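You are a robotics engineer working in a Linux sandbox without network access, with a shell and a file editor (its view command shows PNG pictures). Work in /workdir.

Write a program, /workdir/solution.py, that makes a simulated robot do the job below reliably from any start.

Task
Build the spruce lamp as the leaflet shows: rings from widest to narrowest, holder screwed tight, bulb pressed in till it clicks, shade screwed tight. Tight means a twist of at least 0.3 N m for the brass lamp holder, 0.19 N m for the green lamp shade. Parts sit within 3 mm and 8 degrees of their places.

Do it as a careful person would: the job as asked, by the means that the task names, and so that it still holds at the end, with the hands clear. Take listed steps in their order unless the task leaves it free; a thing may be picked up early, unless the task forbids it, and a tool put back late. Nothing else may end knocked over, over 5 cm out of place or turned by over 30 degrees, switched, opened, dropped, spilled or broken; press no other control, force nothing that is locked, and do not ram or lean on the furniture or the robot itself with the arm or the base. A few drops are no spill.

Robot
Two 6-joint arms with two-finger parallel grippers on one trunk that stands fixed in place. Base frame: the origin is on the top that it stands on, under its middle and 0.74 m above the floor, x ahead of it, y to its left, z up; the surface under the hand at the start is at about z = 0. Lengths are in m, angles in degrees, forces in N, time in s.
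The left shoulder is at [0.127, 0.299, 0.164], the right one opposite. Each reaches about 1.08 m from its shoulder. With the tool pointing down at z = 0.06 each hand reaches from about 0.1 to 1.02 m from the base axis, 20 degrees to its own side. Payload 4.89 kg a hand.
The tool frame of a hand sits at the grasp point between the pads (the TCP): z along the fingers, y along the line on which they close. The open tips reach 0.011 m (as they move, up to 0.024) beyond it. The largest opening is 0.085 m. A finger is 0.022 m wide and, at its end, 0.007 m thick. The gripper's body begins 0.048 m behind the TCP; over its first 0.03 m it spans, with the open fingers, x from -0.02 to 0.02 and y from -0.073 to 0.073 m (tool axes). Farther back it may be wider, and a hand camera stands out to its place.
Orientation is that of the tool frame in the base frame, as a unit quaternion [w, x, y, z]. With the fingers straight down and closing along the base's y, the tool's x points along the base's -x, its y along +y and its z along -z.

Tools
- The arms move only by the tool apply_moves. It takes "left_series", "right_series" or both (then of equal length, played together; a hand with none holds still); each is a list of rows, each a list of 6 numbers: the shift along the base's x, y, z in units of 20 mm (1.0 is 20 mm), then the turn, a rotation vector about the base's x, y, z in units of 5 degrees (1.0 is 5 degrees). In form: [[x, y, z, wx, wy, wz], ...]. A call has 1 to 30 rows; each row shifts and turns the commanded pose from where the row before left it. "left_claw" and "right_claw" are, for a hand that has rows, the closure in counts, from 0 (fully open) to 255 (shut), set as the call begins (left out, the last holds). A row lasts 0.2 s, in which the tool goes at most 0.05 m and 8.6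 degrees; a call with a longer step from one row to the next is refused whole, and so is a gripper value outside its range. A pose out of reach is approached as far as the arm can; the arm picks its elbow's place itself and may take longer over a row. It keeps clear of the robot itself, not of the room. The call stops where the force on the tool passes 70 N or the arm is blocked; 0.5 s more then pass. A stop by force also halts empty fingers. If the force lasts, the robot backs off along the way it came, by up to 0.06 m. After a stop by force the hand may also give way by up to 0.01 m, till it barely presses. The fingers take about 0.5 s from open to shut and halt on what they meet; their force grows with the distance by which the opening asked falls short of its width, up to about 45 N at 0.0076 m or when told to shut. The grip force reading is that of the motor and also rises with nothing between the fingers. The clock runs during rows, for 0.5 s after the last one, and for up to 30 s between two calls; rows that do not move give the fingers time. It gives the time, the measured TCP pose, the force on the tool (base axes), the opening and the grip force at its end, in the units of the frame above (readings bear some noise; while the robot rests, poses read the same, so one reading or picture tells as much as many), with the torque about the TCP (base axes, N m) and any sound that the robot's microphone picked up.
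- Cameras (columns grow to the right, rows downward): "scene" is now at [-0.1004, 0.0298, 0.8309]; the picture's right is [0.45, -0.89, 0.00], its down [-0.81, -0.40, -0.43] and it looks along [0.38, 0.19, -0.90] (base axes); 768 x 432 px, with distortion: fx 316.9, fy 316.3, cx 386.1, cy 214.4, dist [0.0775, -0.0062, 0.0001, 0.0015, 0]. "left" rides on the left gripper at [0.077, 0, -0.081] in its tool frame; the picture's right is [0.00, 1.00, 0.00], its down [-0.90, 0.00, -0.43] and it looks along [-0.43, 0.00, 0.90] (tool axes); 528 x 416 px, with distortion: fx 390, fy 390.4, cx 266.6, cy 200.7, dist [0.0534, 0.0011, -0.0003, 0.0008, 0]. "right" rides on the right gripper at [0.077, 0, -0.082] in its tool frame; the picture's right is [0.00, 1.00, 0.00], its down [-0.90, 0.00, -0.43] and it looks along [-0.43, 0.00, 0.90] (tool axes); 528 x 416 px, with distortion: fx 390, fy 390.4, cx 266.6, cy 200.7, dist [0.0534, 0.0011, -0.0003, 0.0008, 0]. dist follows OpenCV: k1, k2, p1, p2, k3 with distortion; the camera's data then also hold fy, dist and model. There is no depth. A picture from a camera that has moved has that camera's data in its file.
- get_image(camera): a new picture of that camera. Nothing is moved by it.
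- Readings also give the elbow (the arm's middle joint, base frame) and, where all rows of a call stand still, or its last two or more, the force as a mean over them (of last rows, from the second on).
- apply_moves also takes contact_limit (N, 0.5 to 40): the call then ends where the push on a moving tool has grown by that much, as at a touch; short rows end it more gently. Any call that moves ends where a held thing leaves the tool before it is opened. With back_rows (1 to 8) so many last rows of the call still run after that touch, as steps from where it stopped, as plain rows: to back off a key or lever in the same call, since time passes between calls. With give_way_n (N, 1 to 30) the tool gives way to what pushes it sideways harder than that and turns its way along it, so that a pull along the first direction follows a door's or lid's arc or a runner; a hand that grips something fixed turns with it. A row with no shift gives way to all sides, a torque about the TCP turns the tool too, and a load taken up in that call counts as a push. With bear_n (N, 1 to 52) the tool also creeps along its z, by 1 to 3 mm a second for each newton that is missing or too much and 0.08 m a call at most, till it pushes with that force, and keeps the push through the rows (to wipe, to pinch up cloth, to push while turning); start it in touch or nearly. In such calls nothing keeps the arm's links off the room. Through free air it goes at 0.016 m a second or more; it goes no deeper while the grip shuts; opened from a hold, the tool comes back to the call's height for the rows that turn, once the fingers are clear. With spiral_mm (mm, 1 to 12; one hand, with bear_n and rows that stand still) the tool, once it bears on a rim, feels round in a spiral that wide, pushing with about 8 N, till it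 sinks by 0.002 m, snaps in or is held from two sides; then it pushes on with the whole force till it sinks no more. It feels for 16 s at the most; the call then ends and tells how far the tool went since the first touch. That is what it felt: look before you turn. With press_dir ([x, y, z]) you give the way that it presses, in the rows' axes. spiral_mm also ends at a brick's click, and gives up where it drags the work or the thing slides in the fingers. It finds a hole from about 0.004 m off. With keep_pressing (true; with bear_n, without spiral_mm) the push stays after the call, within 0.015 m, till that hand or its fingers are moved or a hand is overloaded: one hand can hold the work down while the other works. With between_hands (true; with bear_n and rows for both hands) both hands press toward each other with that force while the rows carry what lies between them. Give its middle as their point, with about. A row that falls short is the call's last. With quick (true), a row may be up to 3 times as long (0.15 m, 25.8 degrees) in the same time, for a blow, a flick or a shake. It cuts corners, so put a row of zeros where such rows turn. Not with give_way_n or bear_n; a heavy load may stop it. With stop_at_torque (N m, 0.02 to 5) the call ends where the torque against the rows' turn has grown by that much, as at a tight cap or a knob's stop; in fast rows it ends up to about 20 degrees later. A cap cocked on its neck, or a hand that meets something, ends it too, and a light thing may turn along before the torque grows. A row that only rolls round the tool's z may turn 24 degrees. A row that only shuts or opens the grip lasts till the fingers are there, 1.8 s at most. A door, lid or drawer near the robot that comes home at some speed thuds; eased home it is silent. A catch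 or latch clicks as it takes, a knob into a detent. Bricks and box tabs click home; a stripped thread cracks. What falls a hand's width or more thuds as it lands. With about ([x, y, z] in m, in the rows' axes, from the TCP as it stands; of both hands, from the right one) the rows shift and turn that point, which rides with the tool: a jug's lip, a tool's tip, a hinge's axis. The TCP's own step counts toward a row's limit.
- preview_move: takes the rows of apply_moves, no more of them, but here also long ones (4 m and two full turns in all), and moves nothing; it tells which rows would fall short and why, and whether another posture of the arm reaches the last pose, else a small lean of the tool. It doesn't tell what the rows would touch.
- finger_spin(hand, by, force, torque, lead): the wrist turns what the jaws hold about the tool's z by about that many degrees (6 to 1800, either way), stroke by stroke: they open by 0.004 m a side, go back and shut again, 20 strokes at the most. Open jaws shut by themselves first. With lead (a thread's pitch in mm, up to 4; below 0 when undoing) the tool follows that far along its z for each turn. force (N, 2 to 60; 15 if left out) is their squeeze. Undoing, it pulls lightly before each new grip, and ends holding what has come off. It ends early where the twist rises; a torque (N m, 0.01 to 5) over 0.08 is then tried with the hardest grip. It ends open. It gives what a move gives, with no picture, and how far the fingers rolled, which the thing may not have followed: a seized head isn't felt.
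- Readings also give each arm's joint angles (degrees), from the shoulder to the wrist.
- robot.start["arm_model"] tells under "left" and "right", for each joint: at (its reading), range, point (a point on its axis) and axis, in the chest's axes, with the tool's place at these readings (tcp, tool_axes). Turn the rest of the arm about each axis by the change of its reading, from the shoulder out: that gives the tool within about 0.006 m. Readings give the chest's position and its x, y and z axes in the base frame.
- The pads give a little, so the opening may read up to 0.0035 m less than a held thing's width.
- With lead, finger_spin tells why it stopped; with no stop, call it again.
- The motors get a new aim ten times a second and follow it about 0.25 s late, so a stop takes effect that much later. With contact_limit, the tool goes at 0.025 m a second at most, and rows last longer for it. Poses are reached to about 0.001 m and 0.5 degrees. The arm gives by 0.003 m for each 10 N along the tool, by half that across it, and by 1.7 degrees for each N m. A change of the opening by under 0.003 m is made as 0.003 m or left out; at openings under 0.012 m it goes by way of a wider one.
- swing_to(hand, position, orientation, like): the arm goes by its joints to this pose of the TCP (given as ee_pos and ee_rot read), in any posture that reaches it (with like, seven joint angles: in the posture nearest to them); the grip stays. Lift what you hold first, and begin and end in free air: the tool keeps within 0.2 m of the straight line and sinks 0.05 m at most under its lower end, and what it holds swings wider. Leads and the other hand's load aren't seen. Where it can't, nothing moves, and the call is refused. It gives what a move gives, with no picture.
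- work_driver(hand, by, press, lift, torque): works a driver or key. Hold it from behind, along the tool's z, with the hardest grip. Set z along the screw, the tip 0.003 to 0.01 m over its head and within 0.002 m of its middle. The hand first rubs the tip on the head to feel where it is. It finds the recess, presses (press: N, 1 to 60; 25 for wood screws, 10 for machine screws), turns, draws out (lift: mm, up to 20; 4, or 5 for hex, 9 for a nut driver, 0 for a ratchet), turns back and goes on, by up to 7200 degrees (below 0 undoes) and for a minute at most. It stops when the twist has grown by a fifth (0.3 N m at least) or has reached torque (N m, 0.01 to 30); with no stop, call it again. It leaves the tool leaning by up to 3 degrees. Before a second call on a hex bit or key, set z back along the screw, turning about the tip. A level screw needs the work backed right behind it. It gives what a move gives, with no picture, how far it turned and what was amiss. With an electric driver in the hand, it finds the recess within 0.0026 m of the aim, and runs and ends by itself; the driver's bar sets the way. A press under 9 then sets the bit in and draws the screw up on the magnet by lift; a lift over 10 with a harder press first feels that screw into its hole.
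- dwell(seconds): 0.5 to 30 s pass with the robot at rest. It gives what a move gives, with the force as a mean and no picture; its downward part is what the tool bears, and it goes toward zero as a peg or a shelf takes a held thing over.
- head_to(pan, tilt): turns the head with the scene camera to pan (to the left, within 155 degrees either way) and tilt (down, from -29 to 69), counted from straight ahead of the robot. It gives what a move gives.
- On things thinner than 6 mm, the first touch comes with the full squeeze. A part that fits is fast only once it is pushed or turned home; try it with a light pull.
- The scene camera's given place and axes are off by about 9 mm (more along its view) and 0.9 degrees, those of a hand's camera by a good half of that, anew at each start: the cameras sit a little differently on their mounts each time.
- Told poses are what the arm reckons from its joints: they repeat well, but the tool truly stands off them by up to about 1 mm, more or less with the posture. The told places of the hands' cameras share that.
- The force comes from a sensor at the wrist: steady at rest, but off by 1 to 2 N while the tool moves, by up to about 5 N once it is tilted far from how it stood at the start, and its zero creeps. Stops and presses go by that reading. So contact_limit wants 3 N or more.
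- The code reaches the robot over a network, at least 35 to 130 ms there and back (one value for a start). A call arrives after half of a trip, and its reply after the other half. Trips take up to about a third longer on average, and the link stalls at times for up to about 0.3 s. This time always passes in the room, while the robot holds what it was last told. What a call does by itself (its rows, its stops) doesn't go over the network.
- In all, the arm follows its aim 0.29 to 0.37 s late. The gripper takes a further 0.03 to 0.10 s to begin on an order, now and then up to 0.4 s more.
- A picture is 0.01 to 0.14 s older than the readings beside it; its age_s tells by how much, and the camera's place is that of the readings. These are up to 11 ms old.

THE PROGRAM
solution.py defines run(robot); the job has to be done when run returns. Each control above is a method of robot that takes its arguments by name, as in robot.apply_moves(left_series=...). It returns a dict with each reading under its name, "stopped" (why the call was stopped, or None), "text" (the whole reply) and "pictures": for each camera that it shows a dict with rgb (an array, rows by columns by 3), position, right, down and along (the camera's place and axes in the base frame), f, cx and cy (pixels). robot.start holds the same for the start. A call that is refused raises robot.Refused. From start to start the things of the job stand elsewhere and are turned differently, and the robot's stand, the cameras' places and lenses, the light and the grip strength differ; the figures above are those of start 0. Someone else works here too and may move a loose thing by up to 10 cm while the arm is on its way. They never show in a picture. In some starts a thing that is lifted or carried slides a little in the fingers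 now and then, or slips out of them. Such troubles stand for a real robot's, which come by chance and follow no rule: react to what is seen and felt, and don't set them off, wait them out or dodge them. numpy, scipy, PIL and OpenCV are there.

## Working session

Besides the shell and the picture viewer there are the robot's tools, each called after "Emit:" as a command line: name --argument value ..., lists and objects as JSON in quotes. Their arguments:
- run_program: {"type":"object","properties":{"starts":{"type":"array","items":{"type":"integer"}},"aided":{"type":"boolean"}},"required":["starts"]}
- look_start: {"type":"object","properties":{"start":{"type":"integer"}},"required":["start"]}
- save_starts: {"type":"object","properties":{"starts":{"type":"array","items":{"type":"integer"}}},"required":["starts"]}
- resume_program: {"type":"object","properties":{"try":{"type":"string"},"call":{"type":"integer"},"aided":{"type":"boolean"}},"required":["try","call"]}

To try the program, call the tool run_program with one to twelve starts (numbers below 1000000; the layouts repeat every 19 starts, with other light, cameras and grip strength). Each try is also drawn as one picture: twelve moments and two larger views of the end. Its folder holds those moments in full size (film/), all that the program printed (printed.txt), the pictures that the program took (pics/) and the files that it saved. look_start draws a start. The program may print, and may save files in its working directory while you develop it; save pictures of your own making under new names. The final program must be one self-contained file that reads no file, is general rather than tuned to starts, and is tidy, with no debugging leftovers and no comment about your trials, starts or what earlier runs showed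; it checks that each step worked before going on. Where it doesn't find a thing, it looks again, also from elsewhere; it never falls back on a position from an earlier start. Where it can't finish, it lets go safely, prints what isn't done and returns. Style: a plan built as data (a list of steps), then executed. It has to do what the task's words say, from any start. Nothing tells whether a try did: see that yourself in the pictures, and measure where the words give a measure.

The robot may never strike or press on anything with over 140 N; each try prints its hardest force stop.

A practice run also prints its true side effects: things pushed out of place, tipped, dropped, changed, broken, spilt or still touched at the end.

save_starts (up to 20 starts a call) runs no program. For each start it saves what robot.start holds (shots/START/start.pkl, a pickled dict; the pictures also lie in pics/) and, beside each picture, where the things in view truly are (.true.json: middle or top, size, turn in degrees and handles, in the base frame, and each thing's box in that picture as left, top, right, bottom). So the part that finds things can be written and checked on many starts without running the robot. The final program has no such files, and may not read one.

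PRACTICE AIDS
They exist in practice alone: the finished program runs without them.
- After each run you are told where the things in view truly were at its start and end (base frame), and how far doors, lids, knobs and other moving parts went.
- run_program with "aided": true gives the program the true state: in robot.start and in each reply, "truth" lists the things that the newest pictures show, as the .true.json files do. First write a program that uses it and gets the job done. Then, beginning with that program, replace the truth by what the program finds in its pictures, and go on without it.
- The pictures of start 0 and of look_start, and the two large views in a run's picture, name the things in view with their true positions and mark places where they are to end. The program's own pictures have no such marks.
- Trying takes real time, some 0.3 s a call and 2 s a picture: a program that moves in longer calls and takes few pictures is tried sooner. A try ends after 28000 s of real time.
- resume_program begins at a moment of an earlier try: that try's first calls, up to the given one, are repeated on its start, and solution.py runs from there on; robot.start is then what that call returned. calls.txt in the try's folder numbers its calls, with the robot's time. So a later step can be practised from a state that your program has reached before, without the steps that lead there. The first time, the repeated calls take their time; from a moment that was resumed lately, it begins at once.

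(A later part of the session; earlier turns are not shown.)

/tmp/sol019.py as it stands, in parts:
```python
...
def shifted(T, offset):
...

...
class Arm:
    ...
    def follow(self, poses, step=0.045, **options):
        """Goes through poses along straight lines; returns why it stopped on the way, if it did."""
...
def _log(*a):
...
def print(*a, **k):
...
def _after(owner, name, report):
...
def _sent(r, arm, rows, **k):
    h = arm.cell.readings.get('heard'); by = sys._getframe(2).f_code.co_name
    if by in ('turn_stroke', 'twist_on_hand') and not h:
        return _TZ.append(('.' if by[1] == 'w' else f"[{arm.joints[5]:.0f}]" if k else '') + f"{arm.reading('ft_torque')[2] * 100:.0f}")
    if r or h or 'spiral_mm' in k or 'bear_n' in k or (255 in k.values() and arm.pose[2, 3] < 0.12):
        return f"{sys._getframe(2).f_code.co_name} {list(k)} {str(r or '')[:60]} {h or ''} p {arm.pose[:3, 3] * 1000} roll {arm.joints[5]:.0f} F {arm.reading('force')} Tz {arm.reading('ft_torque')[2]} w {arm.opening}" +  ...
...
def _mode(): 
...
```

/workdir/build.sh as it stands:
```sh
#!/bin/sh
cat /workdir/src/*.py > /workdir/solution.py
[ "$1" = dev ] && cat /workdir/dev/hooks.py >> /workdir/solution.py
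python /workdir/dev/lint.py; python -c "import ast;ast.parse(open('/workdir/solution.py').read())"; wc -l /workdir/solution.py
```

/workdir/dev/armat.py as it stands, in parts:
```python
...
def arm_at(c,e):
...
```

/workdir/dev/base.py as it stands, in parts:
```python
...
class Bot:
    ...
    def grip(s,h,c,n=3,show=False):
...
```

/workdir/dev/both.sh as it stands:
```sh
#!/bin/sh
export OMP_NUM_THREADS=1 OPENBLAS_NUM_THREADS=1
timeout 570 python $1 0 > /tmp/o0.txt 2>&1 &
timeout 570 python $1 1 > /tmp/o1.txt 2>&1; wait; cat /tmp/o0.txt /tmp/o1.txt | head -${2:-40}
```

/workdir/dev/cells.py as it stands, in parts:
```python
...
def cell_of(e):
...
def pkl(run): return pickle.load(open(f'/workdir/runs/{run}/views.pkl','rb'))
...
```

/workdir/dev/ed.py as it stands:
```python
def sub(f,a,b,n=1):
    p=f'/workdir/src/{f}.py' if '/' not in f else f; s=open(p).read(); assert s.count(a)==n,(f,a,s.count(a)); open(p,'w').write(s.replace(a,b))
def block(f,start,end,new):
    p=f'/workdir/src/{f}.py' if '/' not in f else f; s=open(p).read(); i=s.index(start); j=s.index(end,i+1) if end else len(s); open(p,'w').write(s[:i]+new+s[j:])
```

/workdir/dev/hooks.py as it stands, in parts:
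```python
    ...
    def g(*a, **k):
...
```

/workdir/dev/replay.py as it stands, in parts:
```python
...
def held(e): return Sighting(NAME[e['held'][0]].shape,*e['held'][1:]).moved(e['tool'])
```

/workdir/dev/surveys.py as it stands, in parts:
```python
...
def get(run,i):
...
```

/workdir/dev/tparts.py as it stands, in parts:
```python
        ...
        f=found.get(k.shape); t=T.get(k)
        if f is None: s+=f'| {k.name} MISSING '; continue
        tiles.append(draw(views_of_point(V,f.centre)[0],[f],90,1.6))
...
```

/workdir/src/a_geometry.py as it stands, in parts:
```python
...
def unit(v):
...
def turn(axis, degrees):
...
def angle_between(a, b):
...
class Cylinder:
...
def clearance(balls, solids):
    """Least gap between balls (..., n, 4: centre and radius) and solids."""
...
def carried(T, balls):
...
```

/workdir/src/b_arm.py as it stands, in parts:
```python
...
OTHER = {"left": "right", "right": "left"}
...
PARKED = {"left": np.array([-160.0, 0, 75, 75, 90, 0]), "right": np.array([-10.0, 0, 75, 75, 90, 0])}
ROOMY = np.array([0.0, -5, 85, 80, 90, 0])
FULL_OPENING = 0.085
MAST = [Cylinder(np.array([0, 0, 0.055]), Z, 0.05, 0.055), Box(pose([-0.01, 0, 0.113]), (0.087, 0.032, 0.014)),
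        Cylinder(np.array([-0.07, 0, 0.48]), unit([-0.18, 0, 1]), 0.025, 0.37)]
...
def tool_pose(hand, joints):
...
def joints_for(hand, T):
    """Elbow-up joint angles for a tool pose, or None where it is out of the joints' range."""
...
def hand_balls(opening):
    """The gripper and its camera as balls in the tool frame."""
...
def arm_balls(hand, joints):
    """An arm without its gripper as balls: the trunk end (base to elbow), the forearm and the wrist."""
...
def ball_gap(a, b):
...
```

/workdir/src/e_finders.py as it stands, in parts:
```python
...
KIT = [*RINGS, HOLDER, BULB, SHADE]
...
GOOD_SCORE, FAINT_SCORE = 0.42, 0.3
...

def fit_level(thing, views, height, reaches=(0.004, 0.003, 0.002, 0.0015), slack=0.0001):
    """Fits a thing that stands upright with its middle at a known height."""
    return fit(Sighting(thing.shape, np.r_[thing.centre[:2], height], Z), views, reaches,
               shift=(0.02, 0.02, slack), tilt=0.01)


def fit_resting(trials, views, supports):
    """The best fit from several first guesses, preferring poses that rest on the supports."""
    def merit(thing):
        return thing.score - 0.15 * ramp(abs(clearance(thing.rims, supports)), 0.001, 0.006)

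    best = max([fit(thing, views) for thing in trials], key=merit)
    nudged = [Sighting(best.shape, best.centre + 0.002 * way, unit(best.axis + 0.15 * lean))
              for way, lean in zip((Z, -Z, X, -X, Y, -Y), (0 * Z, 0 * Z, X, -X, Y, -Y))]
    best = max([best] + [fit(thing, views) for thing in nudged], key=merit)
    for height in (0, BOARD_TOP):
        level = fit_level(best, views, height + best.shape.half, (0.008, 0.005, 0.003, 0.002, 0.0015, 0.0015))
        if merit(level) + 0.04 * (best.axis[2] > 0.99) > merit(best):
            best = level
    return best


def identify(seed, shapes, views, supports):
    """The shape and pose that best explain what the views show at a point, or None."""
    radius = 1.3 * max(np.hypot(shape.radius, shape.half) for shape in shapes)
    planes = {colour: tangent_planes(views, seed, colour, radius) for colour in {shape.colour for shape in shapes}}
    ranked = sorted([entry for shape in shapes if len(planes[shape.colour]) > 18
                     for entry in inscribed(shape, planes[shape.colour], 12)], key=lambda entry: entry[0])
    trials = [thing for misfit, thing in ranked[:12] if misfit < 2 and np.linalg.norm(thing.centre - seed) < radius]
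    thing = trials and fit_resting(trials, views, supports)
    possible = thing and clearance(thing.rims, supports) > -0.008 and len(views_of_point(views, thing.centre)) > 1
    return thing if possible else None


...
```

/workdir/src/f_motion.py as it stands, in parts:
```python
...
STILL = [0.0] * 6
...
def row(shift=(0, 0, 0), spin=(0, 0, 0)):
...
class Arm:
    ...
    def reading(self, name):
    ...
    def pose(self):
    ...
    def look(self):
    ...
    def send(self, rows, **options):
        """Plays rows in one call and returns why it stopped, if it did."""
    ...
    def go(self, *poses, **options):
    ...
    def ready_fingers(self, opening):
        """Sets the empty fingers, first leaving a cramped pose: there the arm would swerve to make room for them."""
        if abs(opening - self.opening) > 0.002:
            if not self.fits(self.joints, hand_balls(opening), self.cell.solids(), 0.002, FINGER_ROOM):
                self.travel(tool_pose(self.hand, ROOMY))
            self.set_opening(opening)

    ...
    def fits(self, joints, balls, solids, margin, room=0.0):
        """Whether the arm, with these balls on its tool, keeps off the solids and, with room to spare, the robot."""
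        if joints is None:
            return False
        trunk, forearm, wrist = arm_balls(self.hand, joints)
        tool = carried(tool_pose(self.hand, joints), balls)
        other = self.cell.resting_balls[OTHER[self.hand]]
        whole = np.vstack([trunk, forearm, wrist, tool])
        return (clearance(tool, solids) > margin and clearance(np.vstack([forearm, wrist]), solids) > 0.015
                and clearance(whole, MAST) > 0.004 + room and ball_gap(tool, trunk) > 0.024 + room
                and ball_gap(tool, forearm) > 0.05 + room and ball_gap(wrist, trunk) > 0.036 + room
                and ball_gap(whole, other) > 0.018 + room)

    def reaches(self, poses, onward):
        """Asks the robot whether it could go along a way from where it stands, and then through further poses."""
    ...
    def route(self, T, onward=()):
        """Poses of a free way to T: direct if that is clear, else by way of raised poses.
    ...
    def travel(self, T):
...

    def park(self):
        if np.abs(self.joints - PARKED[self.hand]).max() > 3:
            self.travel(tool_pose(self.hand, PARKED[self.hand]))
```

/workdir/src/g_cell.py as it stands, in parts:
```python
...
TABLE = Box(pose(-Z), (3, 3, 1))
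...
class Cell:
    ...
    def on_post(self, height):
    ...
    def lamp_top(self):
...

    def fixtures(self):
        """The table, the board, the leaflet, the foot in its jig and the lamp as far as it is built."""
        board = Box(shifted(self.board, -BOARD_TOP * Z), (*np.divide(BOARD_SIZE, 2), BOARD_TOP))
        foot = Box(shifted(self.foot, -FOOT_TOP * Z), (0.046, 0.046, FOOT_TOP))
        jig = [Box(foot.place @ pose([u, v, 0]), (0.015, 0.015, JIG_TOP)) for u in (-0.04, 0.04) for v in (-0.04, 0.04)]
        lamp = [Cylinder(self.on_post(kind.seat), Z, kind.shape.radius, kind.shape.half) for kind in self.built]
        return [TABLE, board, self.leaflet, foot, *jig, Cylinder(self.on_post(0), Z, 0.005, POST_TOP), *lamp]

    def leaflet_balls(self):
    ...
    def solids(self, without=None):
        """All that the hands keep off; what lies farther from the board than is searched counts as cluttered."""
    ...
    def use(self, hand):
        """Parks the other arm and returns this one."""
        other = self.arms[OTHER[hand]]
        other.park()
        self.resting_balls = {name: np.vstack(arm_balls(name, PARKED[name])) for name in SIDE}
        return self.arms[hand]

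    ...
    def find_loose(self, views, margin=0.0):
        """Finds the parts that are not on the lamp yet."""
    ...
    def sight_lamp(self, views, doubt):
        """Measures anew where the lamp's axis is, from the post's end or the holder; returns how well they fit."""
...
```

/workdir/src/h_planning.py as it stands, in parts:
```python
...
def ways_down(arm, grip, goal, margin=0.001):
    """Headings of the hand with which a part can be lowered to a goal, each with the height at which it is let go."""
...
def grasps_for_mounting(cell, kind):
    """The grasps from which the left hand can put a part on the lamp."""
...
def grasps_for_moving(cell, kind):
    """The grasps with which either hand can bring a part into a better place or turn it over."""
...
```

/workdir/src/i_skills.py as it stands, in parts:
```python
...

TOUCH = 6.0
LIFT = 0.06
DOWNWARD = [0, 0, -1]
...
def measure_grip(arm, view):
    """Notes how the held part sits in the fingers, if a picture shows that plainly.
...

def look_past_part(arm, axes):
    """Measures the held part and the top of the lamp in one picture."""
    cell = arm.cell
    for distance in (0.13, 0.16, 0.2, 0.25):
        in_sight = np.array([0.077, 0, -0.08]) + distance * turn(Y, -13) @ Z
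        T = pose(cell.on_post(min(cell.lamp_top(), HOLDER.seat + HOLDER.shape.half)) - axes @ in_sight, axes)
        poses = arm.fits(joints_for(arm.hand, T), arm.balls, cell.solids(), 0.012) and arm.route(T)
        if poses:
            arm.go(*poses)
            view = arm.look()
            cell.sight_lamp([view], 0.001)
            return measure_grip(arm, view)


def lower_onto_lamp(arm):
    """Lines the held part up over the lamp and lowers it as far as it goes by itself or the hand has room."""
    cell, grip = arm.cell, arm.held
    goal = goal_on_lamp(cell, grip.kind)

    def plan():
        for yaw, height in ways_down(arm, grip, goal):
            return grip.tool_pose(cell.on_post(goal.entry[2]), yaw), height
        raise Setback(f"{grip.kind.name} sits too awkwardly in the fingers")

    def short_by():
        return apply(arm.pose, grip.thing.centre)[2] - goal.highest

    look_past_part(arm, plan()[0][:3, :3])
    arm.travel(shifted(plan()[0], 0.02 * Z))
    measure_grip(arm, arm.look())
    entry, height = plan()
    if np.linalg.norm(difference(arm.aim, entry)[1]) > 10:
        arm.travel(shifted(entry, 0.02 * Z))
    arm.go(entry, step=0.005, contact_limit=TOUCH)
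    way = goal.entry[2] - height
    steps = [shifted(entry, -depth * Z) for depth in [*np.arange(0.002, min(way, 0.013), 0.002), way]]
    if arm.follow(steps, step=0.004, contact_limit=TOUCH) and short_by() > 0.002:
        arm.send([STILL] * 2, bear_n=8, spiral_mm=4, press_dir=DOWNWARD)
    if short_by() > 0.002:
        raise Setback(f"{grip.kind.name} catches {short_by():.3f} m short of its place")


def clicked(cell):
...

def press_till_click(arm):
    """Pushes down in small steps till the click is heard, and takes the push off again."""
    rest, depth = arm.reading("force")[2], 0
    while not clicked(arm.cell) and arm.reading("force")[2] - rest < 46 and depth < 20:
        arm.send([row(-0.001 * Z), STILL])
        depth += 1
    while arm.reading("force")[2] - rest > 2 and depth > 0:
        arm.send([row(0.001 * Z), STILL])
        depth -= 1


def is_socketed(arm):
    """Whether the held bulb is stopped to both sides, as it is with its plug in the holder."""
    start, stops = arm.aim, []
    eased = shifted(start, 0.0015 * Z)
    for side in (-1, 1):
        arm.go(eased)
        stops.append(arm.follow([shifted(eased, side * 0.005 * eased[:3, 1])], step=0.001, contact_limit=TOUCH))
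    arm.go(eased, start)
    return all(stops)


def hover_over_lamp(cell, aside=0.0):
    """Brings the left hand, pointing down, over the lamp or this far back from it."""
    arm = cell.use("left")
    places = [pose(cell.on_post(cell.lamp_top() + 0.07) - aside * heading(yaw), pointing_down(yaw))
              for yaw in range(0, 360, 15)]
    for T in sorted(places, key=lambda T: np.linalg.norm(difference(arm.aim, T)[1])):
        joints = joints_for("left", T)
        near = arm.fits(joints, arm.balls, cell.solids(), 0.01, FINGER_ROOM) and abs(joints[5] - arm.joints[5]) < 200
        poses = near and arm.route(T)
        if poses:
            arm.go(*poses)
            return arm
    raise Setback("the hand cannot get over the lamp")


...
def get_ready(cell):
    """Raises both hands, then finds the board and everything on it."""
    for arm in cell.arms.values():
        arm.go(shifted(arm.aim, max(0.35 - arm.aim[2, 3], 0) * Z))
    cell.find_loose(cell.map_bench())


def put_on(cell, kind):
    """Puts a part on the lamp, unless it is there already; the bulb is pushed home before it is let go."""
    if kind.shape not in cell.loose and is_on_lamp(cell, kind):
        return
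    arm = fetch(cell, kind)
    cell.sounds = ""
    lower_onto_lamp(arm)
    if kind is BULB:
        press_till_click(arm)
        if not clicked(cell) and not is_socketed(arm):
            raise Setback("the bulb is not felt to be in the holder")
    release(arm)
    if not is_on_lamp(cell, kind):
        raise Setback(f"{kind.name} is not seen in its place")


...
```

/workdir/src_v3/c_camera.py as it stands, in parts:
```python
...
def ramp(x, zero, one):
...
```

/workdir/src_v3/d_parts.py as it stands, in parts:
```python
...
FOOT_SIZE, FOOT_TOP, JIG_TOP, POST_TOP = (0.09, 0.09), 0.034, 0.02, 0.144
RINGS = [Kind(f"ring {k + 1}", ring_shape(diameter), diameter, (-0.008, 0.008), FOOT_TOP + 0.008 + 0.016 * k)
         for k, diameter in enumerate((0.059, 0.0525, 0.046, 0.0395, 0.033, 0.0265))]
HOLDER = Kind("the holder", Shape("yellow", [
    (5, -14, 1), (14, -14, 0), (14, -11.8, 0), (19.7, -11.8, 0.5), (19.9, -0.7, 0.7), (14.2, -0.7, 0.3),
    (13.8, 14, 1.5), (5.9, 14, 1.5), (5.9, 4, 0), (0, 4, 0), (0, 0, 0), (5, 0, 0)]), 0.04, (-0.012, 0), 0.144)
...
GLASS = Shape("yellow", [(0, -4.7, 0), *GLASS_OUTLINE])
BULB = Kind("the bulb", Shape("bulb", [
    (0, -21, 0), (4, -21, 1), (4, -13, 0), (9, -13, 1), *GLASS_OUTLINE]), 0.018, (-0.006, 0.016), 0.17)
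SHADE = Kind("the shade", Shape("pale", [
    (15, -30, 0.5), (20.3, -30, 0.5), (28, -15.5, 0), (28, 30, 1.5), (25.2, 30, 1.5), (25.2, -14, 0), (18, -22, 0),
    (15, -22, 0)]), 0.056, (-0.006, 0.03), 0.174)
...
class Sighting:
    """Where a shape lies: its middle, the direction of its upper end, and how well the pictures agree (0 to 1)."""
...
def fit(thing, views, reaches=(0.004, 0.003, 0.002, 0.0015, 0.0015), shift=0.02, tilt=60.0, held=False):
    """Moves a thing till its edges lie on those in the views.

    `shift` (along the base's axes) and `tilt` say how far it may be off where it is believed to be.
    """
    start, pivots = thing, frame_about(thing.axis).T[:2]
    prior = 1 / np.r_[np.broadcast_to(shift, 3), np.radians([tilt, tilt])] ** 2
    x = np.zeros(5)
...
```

```bash
cd /workdir/dev && grep PREVIEW ../runs/023_start24/log.txt | sed 's/.*PREVIEW//; s/hand would fall short//; s/the arm would meet//; s/ and .*//' | awk '{print $1,$2,$6,$(NF-1)}' | paste -s | cut -c1-900; cat > t2.py <<'E'
from armat import *
E=pkl('023_start24'); i=max(k for k,e in enumerate(E) if e['clock']<139); c=cell_of(E[i]); a=arm_at(c,E[i]); k=RINGS[3]; print(c.loose[k.shape].centre*1000,c.loose[k.shape].axis*100)
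def gap(g):
    q=joints_for(g.hand,g.place); t,f,w=arm_balls(g.hand,q); tool=carried(g.place,hand_balls(g.opening))
    return f"{g.hand[0]} lean {angle_between(g.place[:3,2],-Z):.0f} p{np.degrees(g.grip.thing.axis[0]):.0f} gap {ball_gap(tool,t if g.hand=='left' else c.resting_balls['left'])*1000:.0f}"
print([gap(g) for g in grasps_for_mounting(c,k)])
print([gap(g) for g in islice(grasps_for_moving(c,k),40)])
E
python t2.py | head
```

```text
left_series 19 19 0.006	left_series 21 21 0.006	left_series 25 25 0.006	left_series 27 27 0.006	left_series 26 26 0.006	left_series 29 29 0.006	left_series 29 29 0.006	left_series 30 30 0.006	left_series 30 30 0.005	left_series 19 19 0.006	left_series 21 21 0.006	left_series 25 25 0.006	left_series 27 27 0.006	left_series 26 26 0.006	left_series 29 29 0.006	left_series 29 29 0.006	left_series 30 30 0.006	left_series 30 30 0.005	right_series 30 26, 0.039	right_series 30 26, 0.037	right_series 30 26, 0.039	right_series 30 26, 0.037	right_series 30 24, 0.016	right_series 30 25, 0.012	right_series 30 25, 0.01	right_series 30 28 0.008	right_series 30 28 0.008	right_series 30 28 0.009	right_series 30 28 0.009	right_series 30 27, 0.041	right_series 30 27, 0.041	right_series 30 27, 0.039	right_series 30 27, 0.039	right_series 30 30 0.056	right_series 30 30 0.057	right_series 30 30 0.054
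[185.1 376.   15.5] [-36.4  28.2  88.8]
['l lean 38 p50 gap 33']
['l lean 38 p50 gap 33', 'r lean 8 p-29 gap 20', 'r lean 15 p-29 gap 22', 'r lean 15 p-37 gap 29', 'r lean 21 p-37 gap 22', 'r lean 8 p-29 gap 21', 'r lean 21 p-37 gap 41', 'r lean 15 p-37 gap 39', 'r lean 24 p44 gap 20', 'r lean 29 p44 gap 19', 'r lean 38 p50 gap 31', 'r lean 29 p-44 gap 43', 'r lean 43 p50 gap 19', 'r lean 38 p50 gap 43', 'l lean 38 p-50 gap 46', 'r lean 29 p-44 gap 31', 'r lean 38 p-50 gap 31', 'r lean 43 p-50 gap 22', 'r lean 38 p-50 gap 46']
```

```bash
cd /workdir && cat > /tmp/e.py <<'E'
import sys; sys.path.insert(0,'dev')
from ed import *
sub('d_parts','np.radians([tilt, tilt])]','np.radians(np.broadcast_to(tilt, 2))]')
sub('d_parts','''    `shift` (along the base's axes) and `tilt` say how far it may be off where it is believed to be.
''','''    `shift` (along the base's axes) and `tilt` say how far it may be off where it is believed to be.
    For a thing that lies flat, `tilt` may be a pair: about the vertical, and out of the level.
''')
block('e_finders','def fit_level(','def identify(','''def fit_resting(trials, views, supports):
    """The best fit from several first guesses, preferring poses that rest on the supports, and level ones most."""
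    def merit(thing):
        return thing.score - 0.15 * ramp(abs(clearance(thing.rims, supports)), 0.001, 0.006)

    best = max([fit(thing, views) for thing in trials], key=merit)
    shape = best.shape
    nudged = [Sighting(shape, best.centre + 0.002 * way, unit(best.axis + 0.15 * lean))
              for way, lean in zip((Z, -Z, X, -X, Y, -Y), (0 * Z, 0 * Z, X, -X, Y, -Y))]
    best = max([best] + [fit(thing, views) for thing in nudged], key=merit)
    stances = [(Z, shape.half, 0.01)]
    if shape in (BULB.shape, SHADE.shape) and abs(best.axis[2]) < 0.5:
        stances.append((unit(best.axis * [1, 1, 0]), shape.radius, (60, 0.01)))
    level = max([fit(Sighting(shape, np.r_[best.centre[:2], height + rise], axis), views,
                     (0.008, 0.005, 0.003, 0.002, 0.0015, 0.0015), (0.02, 0.02, 0.0001), tilt)
                 for height in (0, BOARD_TOP) for axis, rise, tilt in stances], key=merit)
    return level if merit(level) + 0.04 * (best.axis @ level.axis > 0.985) > merit(best) else best


''')
sub('g_cell','''    def fixtures(self):''','''    def lamp(self):
        """The post and the parts on it; nothing till the post is found."""
        if self.post is None:
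            return []
        parts = [Cylinder(self.on_post(kind.seat), Z, kind.shape.radius, kind.shape.half) for kind in self.built]
        return [Cylinder(self.on_post(0), Z, 0.005, POST_TOP), *parts]

    def fixtures(self):''')
sub('g_cell','''        lamp = [Cylinder(self.on_post(kind.seat), Z, kind.shape.radius, kind.shape.half) for kind in self.built]
        return [TABLE, board, self.leaflet, foot, *jig, Cylinder(self.on_post(0), Z, 0.005, POST_TOP), *lamp]
''','''        return [TABLE, board, self.leaflet, foot, *jig, *self.lamp()]
''')
sub('f_motion','''                and ball_gap(whole, other) > 0.018 + room)
''','''                and ball_gap(whole, other) > 0.018 + room
                and all(clearance(trunk, [solid]) > 0.003 for solid in self.cell.lamp()))
''')
block('f_motion','    def park(self)',None,'''    def move_to_posture(self, joints):
        if np.abs(self.joints - joints).max() > 3:
            self.travel(tool_pose(self.hand, joints))


''')
sub('f_motion','self.travel(tool_pose(self.hand, ROOMY))','self.move_to_posture(ROOMY)')
sub('g_cell','''        other = self.arms[OTHER[hand]]
        other.park()
''','''        self.arms[OTHER[hand]].move_to_posture(PARKED[OTHER[hand]])
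''')
sub('i_skills','''    for arm in cell.arms.values():
        arm.park()
''','''    cell.use("left").move_to_posture(ROOMY)
''')
block('i_skills','def look_past_part(','def lower_onto_lamp(','''def look_past_part(arm, goal):
    """Measures the held part and the top of the lamp in one picture."""
    cell = arm.cell
    top = cell.on_post(min(cell.lamp_top(), HOLDER.seat + HOLDER.shape.half))
    for yaw, _ in ways_down(arm, arm.held, goal):
        axes = arm.held.tool_pose(goal.entry, yaw)[:3, :3]
        for distance in (0.13, 0.16, 0.2, 0.25):
            T = pose(top - axes @ (HAND_CAMERA + distance * turn(Y, -13) @ Z), axes)
            poses = arm.fits(joints_for(arm.hand, T), arm.balls, cell.solids(), 0.012) and arm.route(T)
            if poses:
                arm.go(*poses)
                view = arm.look()
                cell.sight_lamp([view], 0.001)
                return measure_grip(arm, view)


''')
sub('b_arm','FULL_OPENING = 0.085\n','FULL_OPENING, HAND_CAMERA = 0.085, np.array([0.077, 0, -0.081])\n')
sub('i_skills','look_past_part(arm, plan()[0][:3, :3])','look_past_part(arm, goal)')
block('i_skills','def press_till_click(','def hover_over_lamp(','''def press_till_click(arm):
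    """Pushes down in small steps till the click is heard, and takes the push off again."""
    rest, depth = arm.reading("force")[2], 0
    while not clicked(arm.cell) and arm.reading("force")[2] < HARDEST_PUSH and depth < 24:
        arm.send([row(-0.001 * Z), STILL])
        depth += 1
    while arm.reading("force")[2] > rest + 2 and depth > 0:
        arm.send([row(0.001 * Z), STILL])
        depth -= 1


def is_socketed(arm):
    """Whether a picture shows the held bulb upright and as low as it is with its plug in the holder."""
    view = arm.look()
    trials = [fit(Sighting(GLASS, arm.cell.on_post(BULB.seat + rise), Z), [view], shift=(0.0005, 0.0005, 0.003),
                  tilt=1, held=True) for rise in (0.001, 0.005, 0.009)]
    glass = max(trials, key=lambda thing: thing.score)
    return glass.score > GOOD_SCORE and glass.centre[2] < BULB.seat + 0.005


''')
sub('i_skills','TOUCH = 6.0\n','TOUCH, HARDEST_PUSH = 6.0, 52.0\n')
E
python /tmp/e.py; grep -n "fit_level\|\.park" src/*.py; ./build.sh dev; cat > dev/t.py <<'E'
from surveys import *
runs=[os.path.basename(r) for r in sorted(glob.glob('/workdir/runs/023_*')+glob.glob('/workdir/runs/019_*'))]
for run in runs[int(sys.argv[1])::2]:
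    V,c,tr=get(run,7); old=dict(c.loose); c.find_loose(V); s=run[1:].replace('start','')
    for k in KIT:
        t=tr.get(k.name); a,b=old.get(k.shape),c.loose.get(k.shape)
        if not t: continue
        if b is None: s+=f' {k.name} MISSING'; continue
        f=lambda th:(np.linalg.norm(th.centre-t['centre'])*1000,angle_between(th.axis,Z)-t['tilt'])
        if k is BULB or abs(f(b)[1])>3 or f(b)[0]>2: s+=f" | {k.name} t{t['tilt']} %.1f/%.0f -> %.1f/%.0f"%(f(a)+f(b))
    print(s)
E
cd dev; ./both.sh t.py
```

```text
1780 /workdir/solution.py
19_0 | the bulb t90 0.9/-0 -> 0.7/0
19_11 | the bulb t90 1.4/-2 -> 1.6/-0
19_14 | the bulb t90 0.9/-1 -> 1.1/0
19_2 | the bulb t90 2.7/6 -> 2.1/-0
19_4 | ring 5 t0 1.4/6 -> 1.4/6 | the bulb t90 1.3/1 -> 1.9/0
19_7 | ring 4 t0 0.3/3 -> 0.3/3 | the bulb t90 1.4/-1 -> 1.6/-0
23_2 | ring 6 t0 0.4/5 -> 0.4/5 | the bulb t90 2.8/6 -> 2.0/-0
23_21 | ring 6 t0 0.6/5 -> 0.6/5 | the bulb t90 3.4/8 -> 2.4/-0
23_24 | the bulb t90 0.1/1 -> 0.0/0
23_26 | ring 4 t0 0.8/6 -> 0.8/6 | ring 6 t0 1.8/6 -> 1.8/6 | the bulb t90 1.5/-1 -> 1.5/-0
23_28 | ring 5 t0 0.8/3 -> 0.8/3 | the bulb t90 1.8/12 -> 0.8/-0
23_3 | the bulb t90 1.0/-1 -> 0.8/-0
19_10 | the bulb t90 0.5/1 -> 0.3/0
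19_12 | the bulb t90 2.0/-0 -> 2.2/0
19_17 | ring 6 t0 0.7/5 -> 0.7/5 | the holder t22 0.5/3 -> 0.5/3 | the bulb t90 1.5/-0 -> 1.4/-0
19_3 | ring 6 t0 0.7/3 -> 0.7/3 | the holder t23 1.3/-3 -> 1.3/-3 | the bulb t90 1.0/1 -> 0.8/-0
19_6 | the bulb t90 1.0/-1 -> 1.1/-0
23_19 | ring 5 t0 0.9/3 -> 0.9/3 | the bulb t90 1.9/1 -> 1.5/0
23_20 | the bulb t90 1.7/-1 -> 1.7/-0
23_23 | the bulb t90 2.0/0 -> 2.0/0
23_25 | the bulb t90 1.0/-0 -> 1.0/0
23_27 | ring 6 t90 0.9/-4 -> 0.9/-4 | the bulb t90 0.5/-1 -> 0.4/-0
23_29 | the bulb t90 0.8/0 -> 0.8/0
```

```bash
cd /workdir && sed -i 's/merit(level) + 0.04 \* (best.axis @ level.axis > 0.985)/merit(level) + 0.07 * (best.axis @ level.axis > 0.985)/' src/e_finders.py && ./build.sh dev && sed -i "s/if k is BULB or abs/if 0<t['tilt']<17 or abs/; s/^    print(s)/    if '|' in s or 'MISS' in s: print(s)/" dev/t.py && cd dev && ./both.sh t.py; cat > t2.py <<'E'
from armat import *
for r in sorted(glob.glob('/workdir/runs/023_*')):
    E=pkl(os.path.basename(r)); c=cell_of(E[-1]); a=arm_at(c,E[-1]); s=[bool(a.route(tool_pose('left',ROOMY))),bool(a.route(tool_pose('left',PARKED['left'])))]
    c.built.remove(SHADE); s.append(bool(a.route(tool_pose('left',PARKED['left'])))); print(r[-2:],s,end='; ')
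E
python t2.py
```

```text
1780 /workdir/solution.py
19_2 | the bulb t90 2.7/6 -> 2.1/-0
23_2 | the bulb t90 2.8/6 -> 2.0/-0
23_21 | the bulb t90 3.4/8 -> 2.4/-0
19_12 | the bulb t90 2.0/-0 -> 2.2/0
19_17 | the holder t22 0.5/3 -> 0.5/3
19_3 | the holder t23 1.3/-3 -> 1.3/-3
23_23 | the bulb t90 2.0/0 -> 2.0/0
23_27 | ring 6 t90 0.9/-4 -> 0.9/-4
19 [True, True, True]; t2 [True, False, True]; 20 [True, True, True]; 21 [True, False, True]; 23 [True, True, True]; 24 [True, False, True]; 25 [True, True, True]; 26 [True, True, True]; 27 [True, True, True]; 28 [True, True, True]; 29 [True, True, True]; t3 [True, True, True]; 
```

```bash
cd /workdir && grep "^_F" /tmp/sol019.py | cut -c1-900; cat > dev/bulbtest.py <<'E'

_ptc, _low2, _BT = press_till_click, lower_onto_lamp, []
def lower_onto_lamp(arm):
    r = _low2(arm)
    if 'bulbtest' in _mode()[1] and arm.held.kind is BULB and not _BT:
        up = shifted(arm.aim, 0.012 * Z); side = shifted(up, -0.005 * up[:3, 2]); arm.go(up, side, step=0.003)
        arm.follow([shifted(side, -0.012 * Z)], step=0.002, contact_limit=TOUCH); _log('CHAOS on rim', arm.reading('force'))
    return r
def press_till_click(arm):
    _BT.append(1)
    if 'bulbtest' in _mode()[1] and len(_BT) == 2:
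        return _log('CHAOS no press')
    _ptc(arm)
E
cat >> dev/hooks.py <<'E'
_PF = []
_after(Arm, 'send', lambda r, arm, *a, **k: _PF.append(f"{arm.reading('force')[2]:.0f}") if sys._getframe(2).f_code.co_name == 'press_till_click' else None)
_after(None, 'press_till_click', lambda r, arm: (f"{clicked(arm.cell)} " + ' '.join(_PF), _PF.clear())[0])
_after(None, 'is_socketed', lambda r, arm: f"#{len(_VIEWS) - 1} {r}")
E
sed -i "s/h = arm.cell.readings.get('heard'); by = sys._getframe(2)/h = arm.cell.readings.get('heard'); by = sys._getframe(3)/; s/return f\"{sys._getframe(2).f_code.co_name} {list(k)}/return f\"{by} {list(k)}/" dev/hooks.py; sed -i 's/the bulb is not felt to be in the holder/the bulb has not gone into the holder/' src/i_skills.py
```

```text
_F = {(0.4225, 0.479, 0.3166): (12, {'roll': 1, '2': (0.12, 80, 0), 'shade': (0.14, 0, 0.3)}), (0.4496, 0.4659, 0.257): (3, {'roll': 1, '5': (0.12, 85, 0.2), 'holder': (0.13, 80, 0.3)}), (0.4761, 0.4983, 0.3461): (0, {'1': (0.17, 0, 0.8), '6': (0.2, 0, 0.5), 'bulb': (0.2, 0, 0.4)}), (0.4305, 0.6291, 0.3297): (6, {'3': (0.19, 30, 0.9), 'holder': (0.2, 0, 0.7), 'shade': (0.12, 85, 0.3)}), (0.4218, 0.5834, 0.2634): (7, {'4': (0.12, 110, 0.3), 'shade': (0.25, 0, 0.6)}), (0.5273, 0.6062, 0.2612): (11, {'1': (0.14, 110, 0.3), 'holder': (0.14, 110, 0.4), 'bulb': (0.2, 80, 0.8)})}
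```

```bash
cd /workdir && ./build.sh dev && python dev/mkchaos.py "{3:{'5': (0.12, 85, 0.2), 'holder': (0.13, 80, 0.3)},6:{'3': (0.19, 30, 0.9), 'holder': (0.2, 0, 0.7)},9:{'bulbtest':1}}" >> solution.py && cat dev/bulbtest.py >> solution.py && python -c "import ast;ast.parse(open('solution.py').read())"
```

```text
1784 /workdir/solution.py
```

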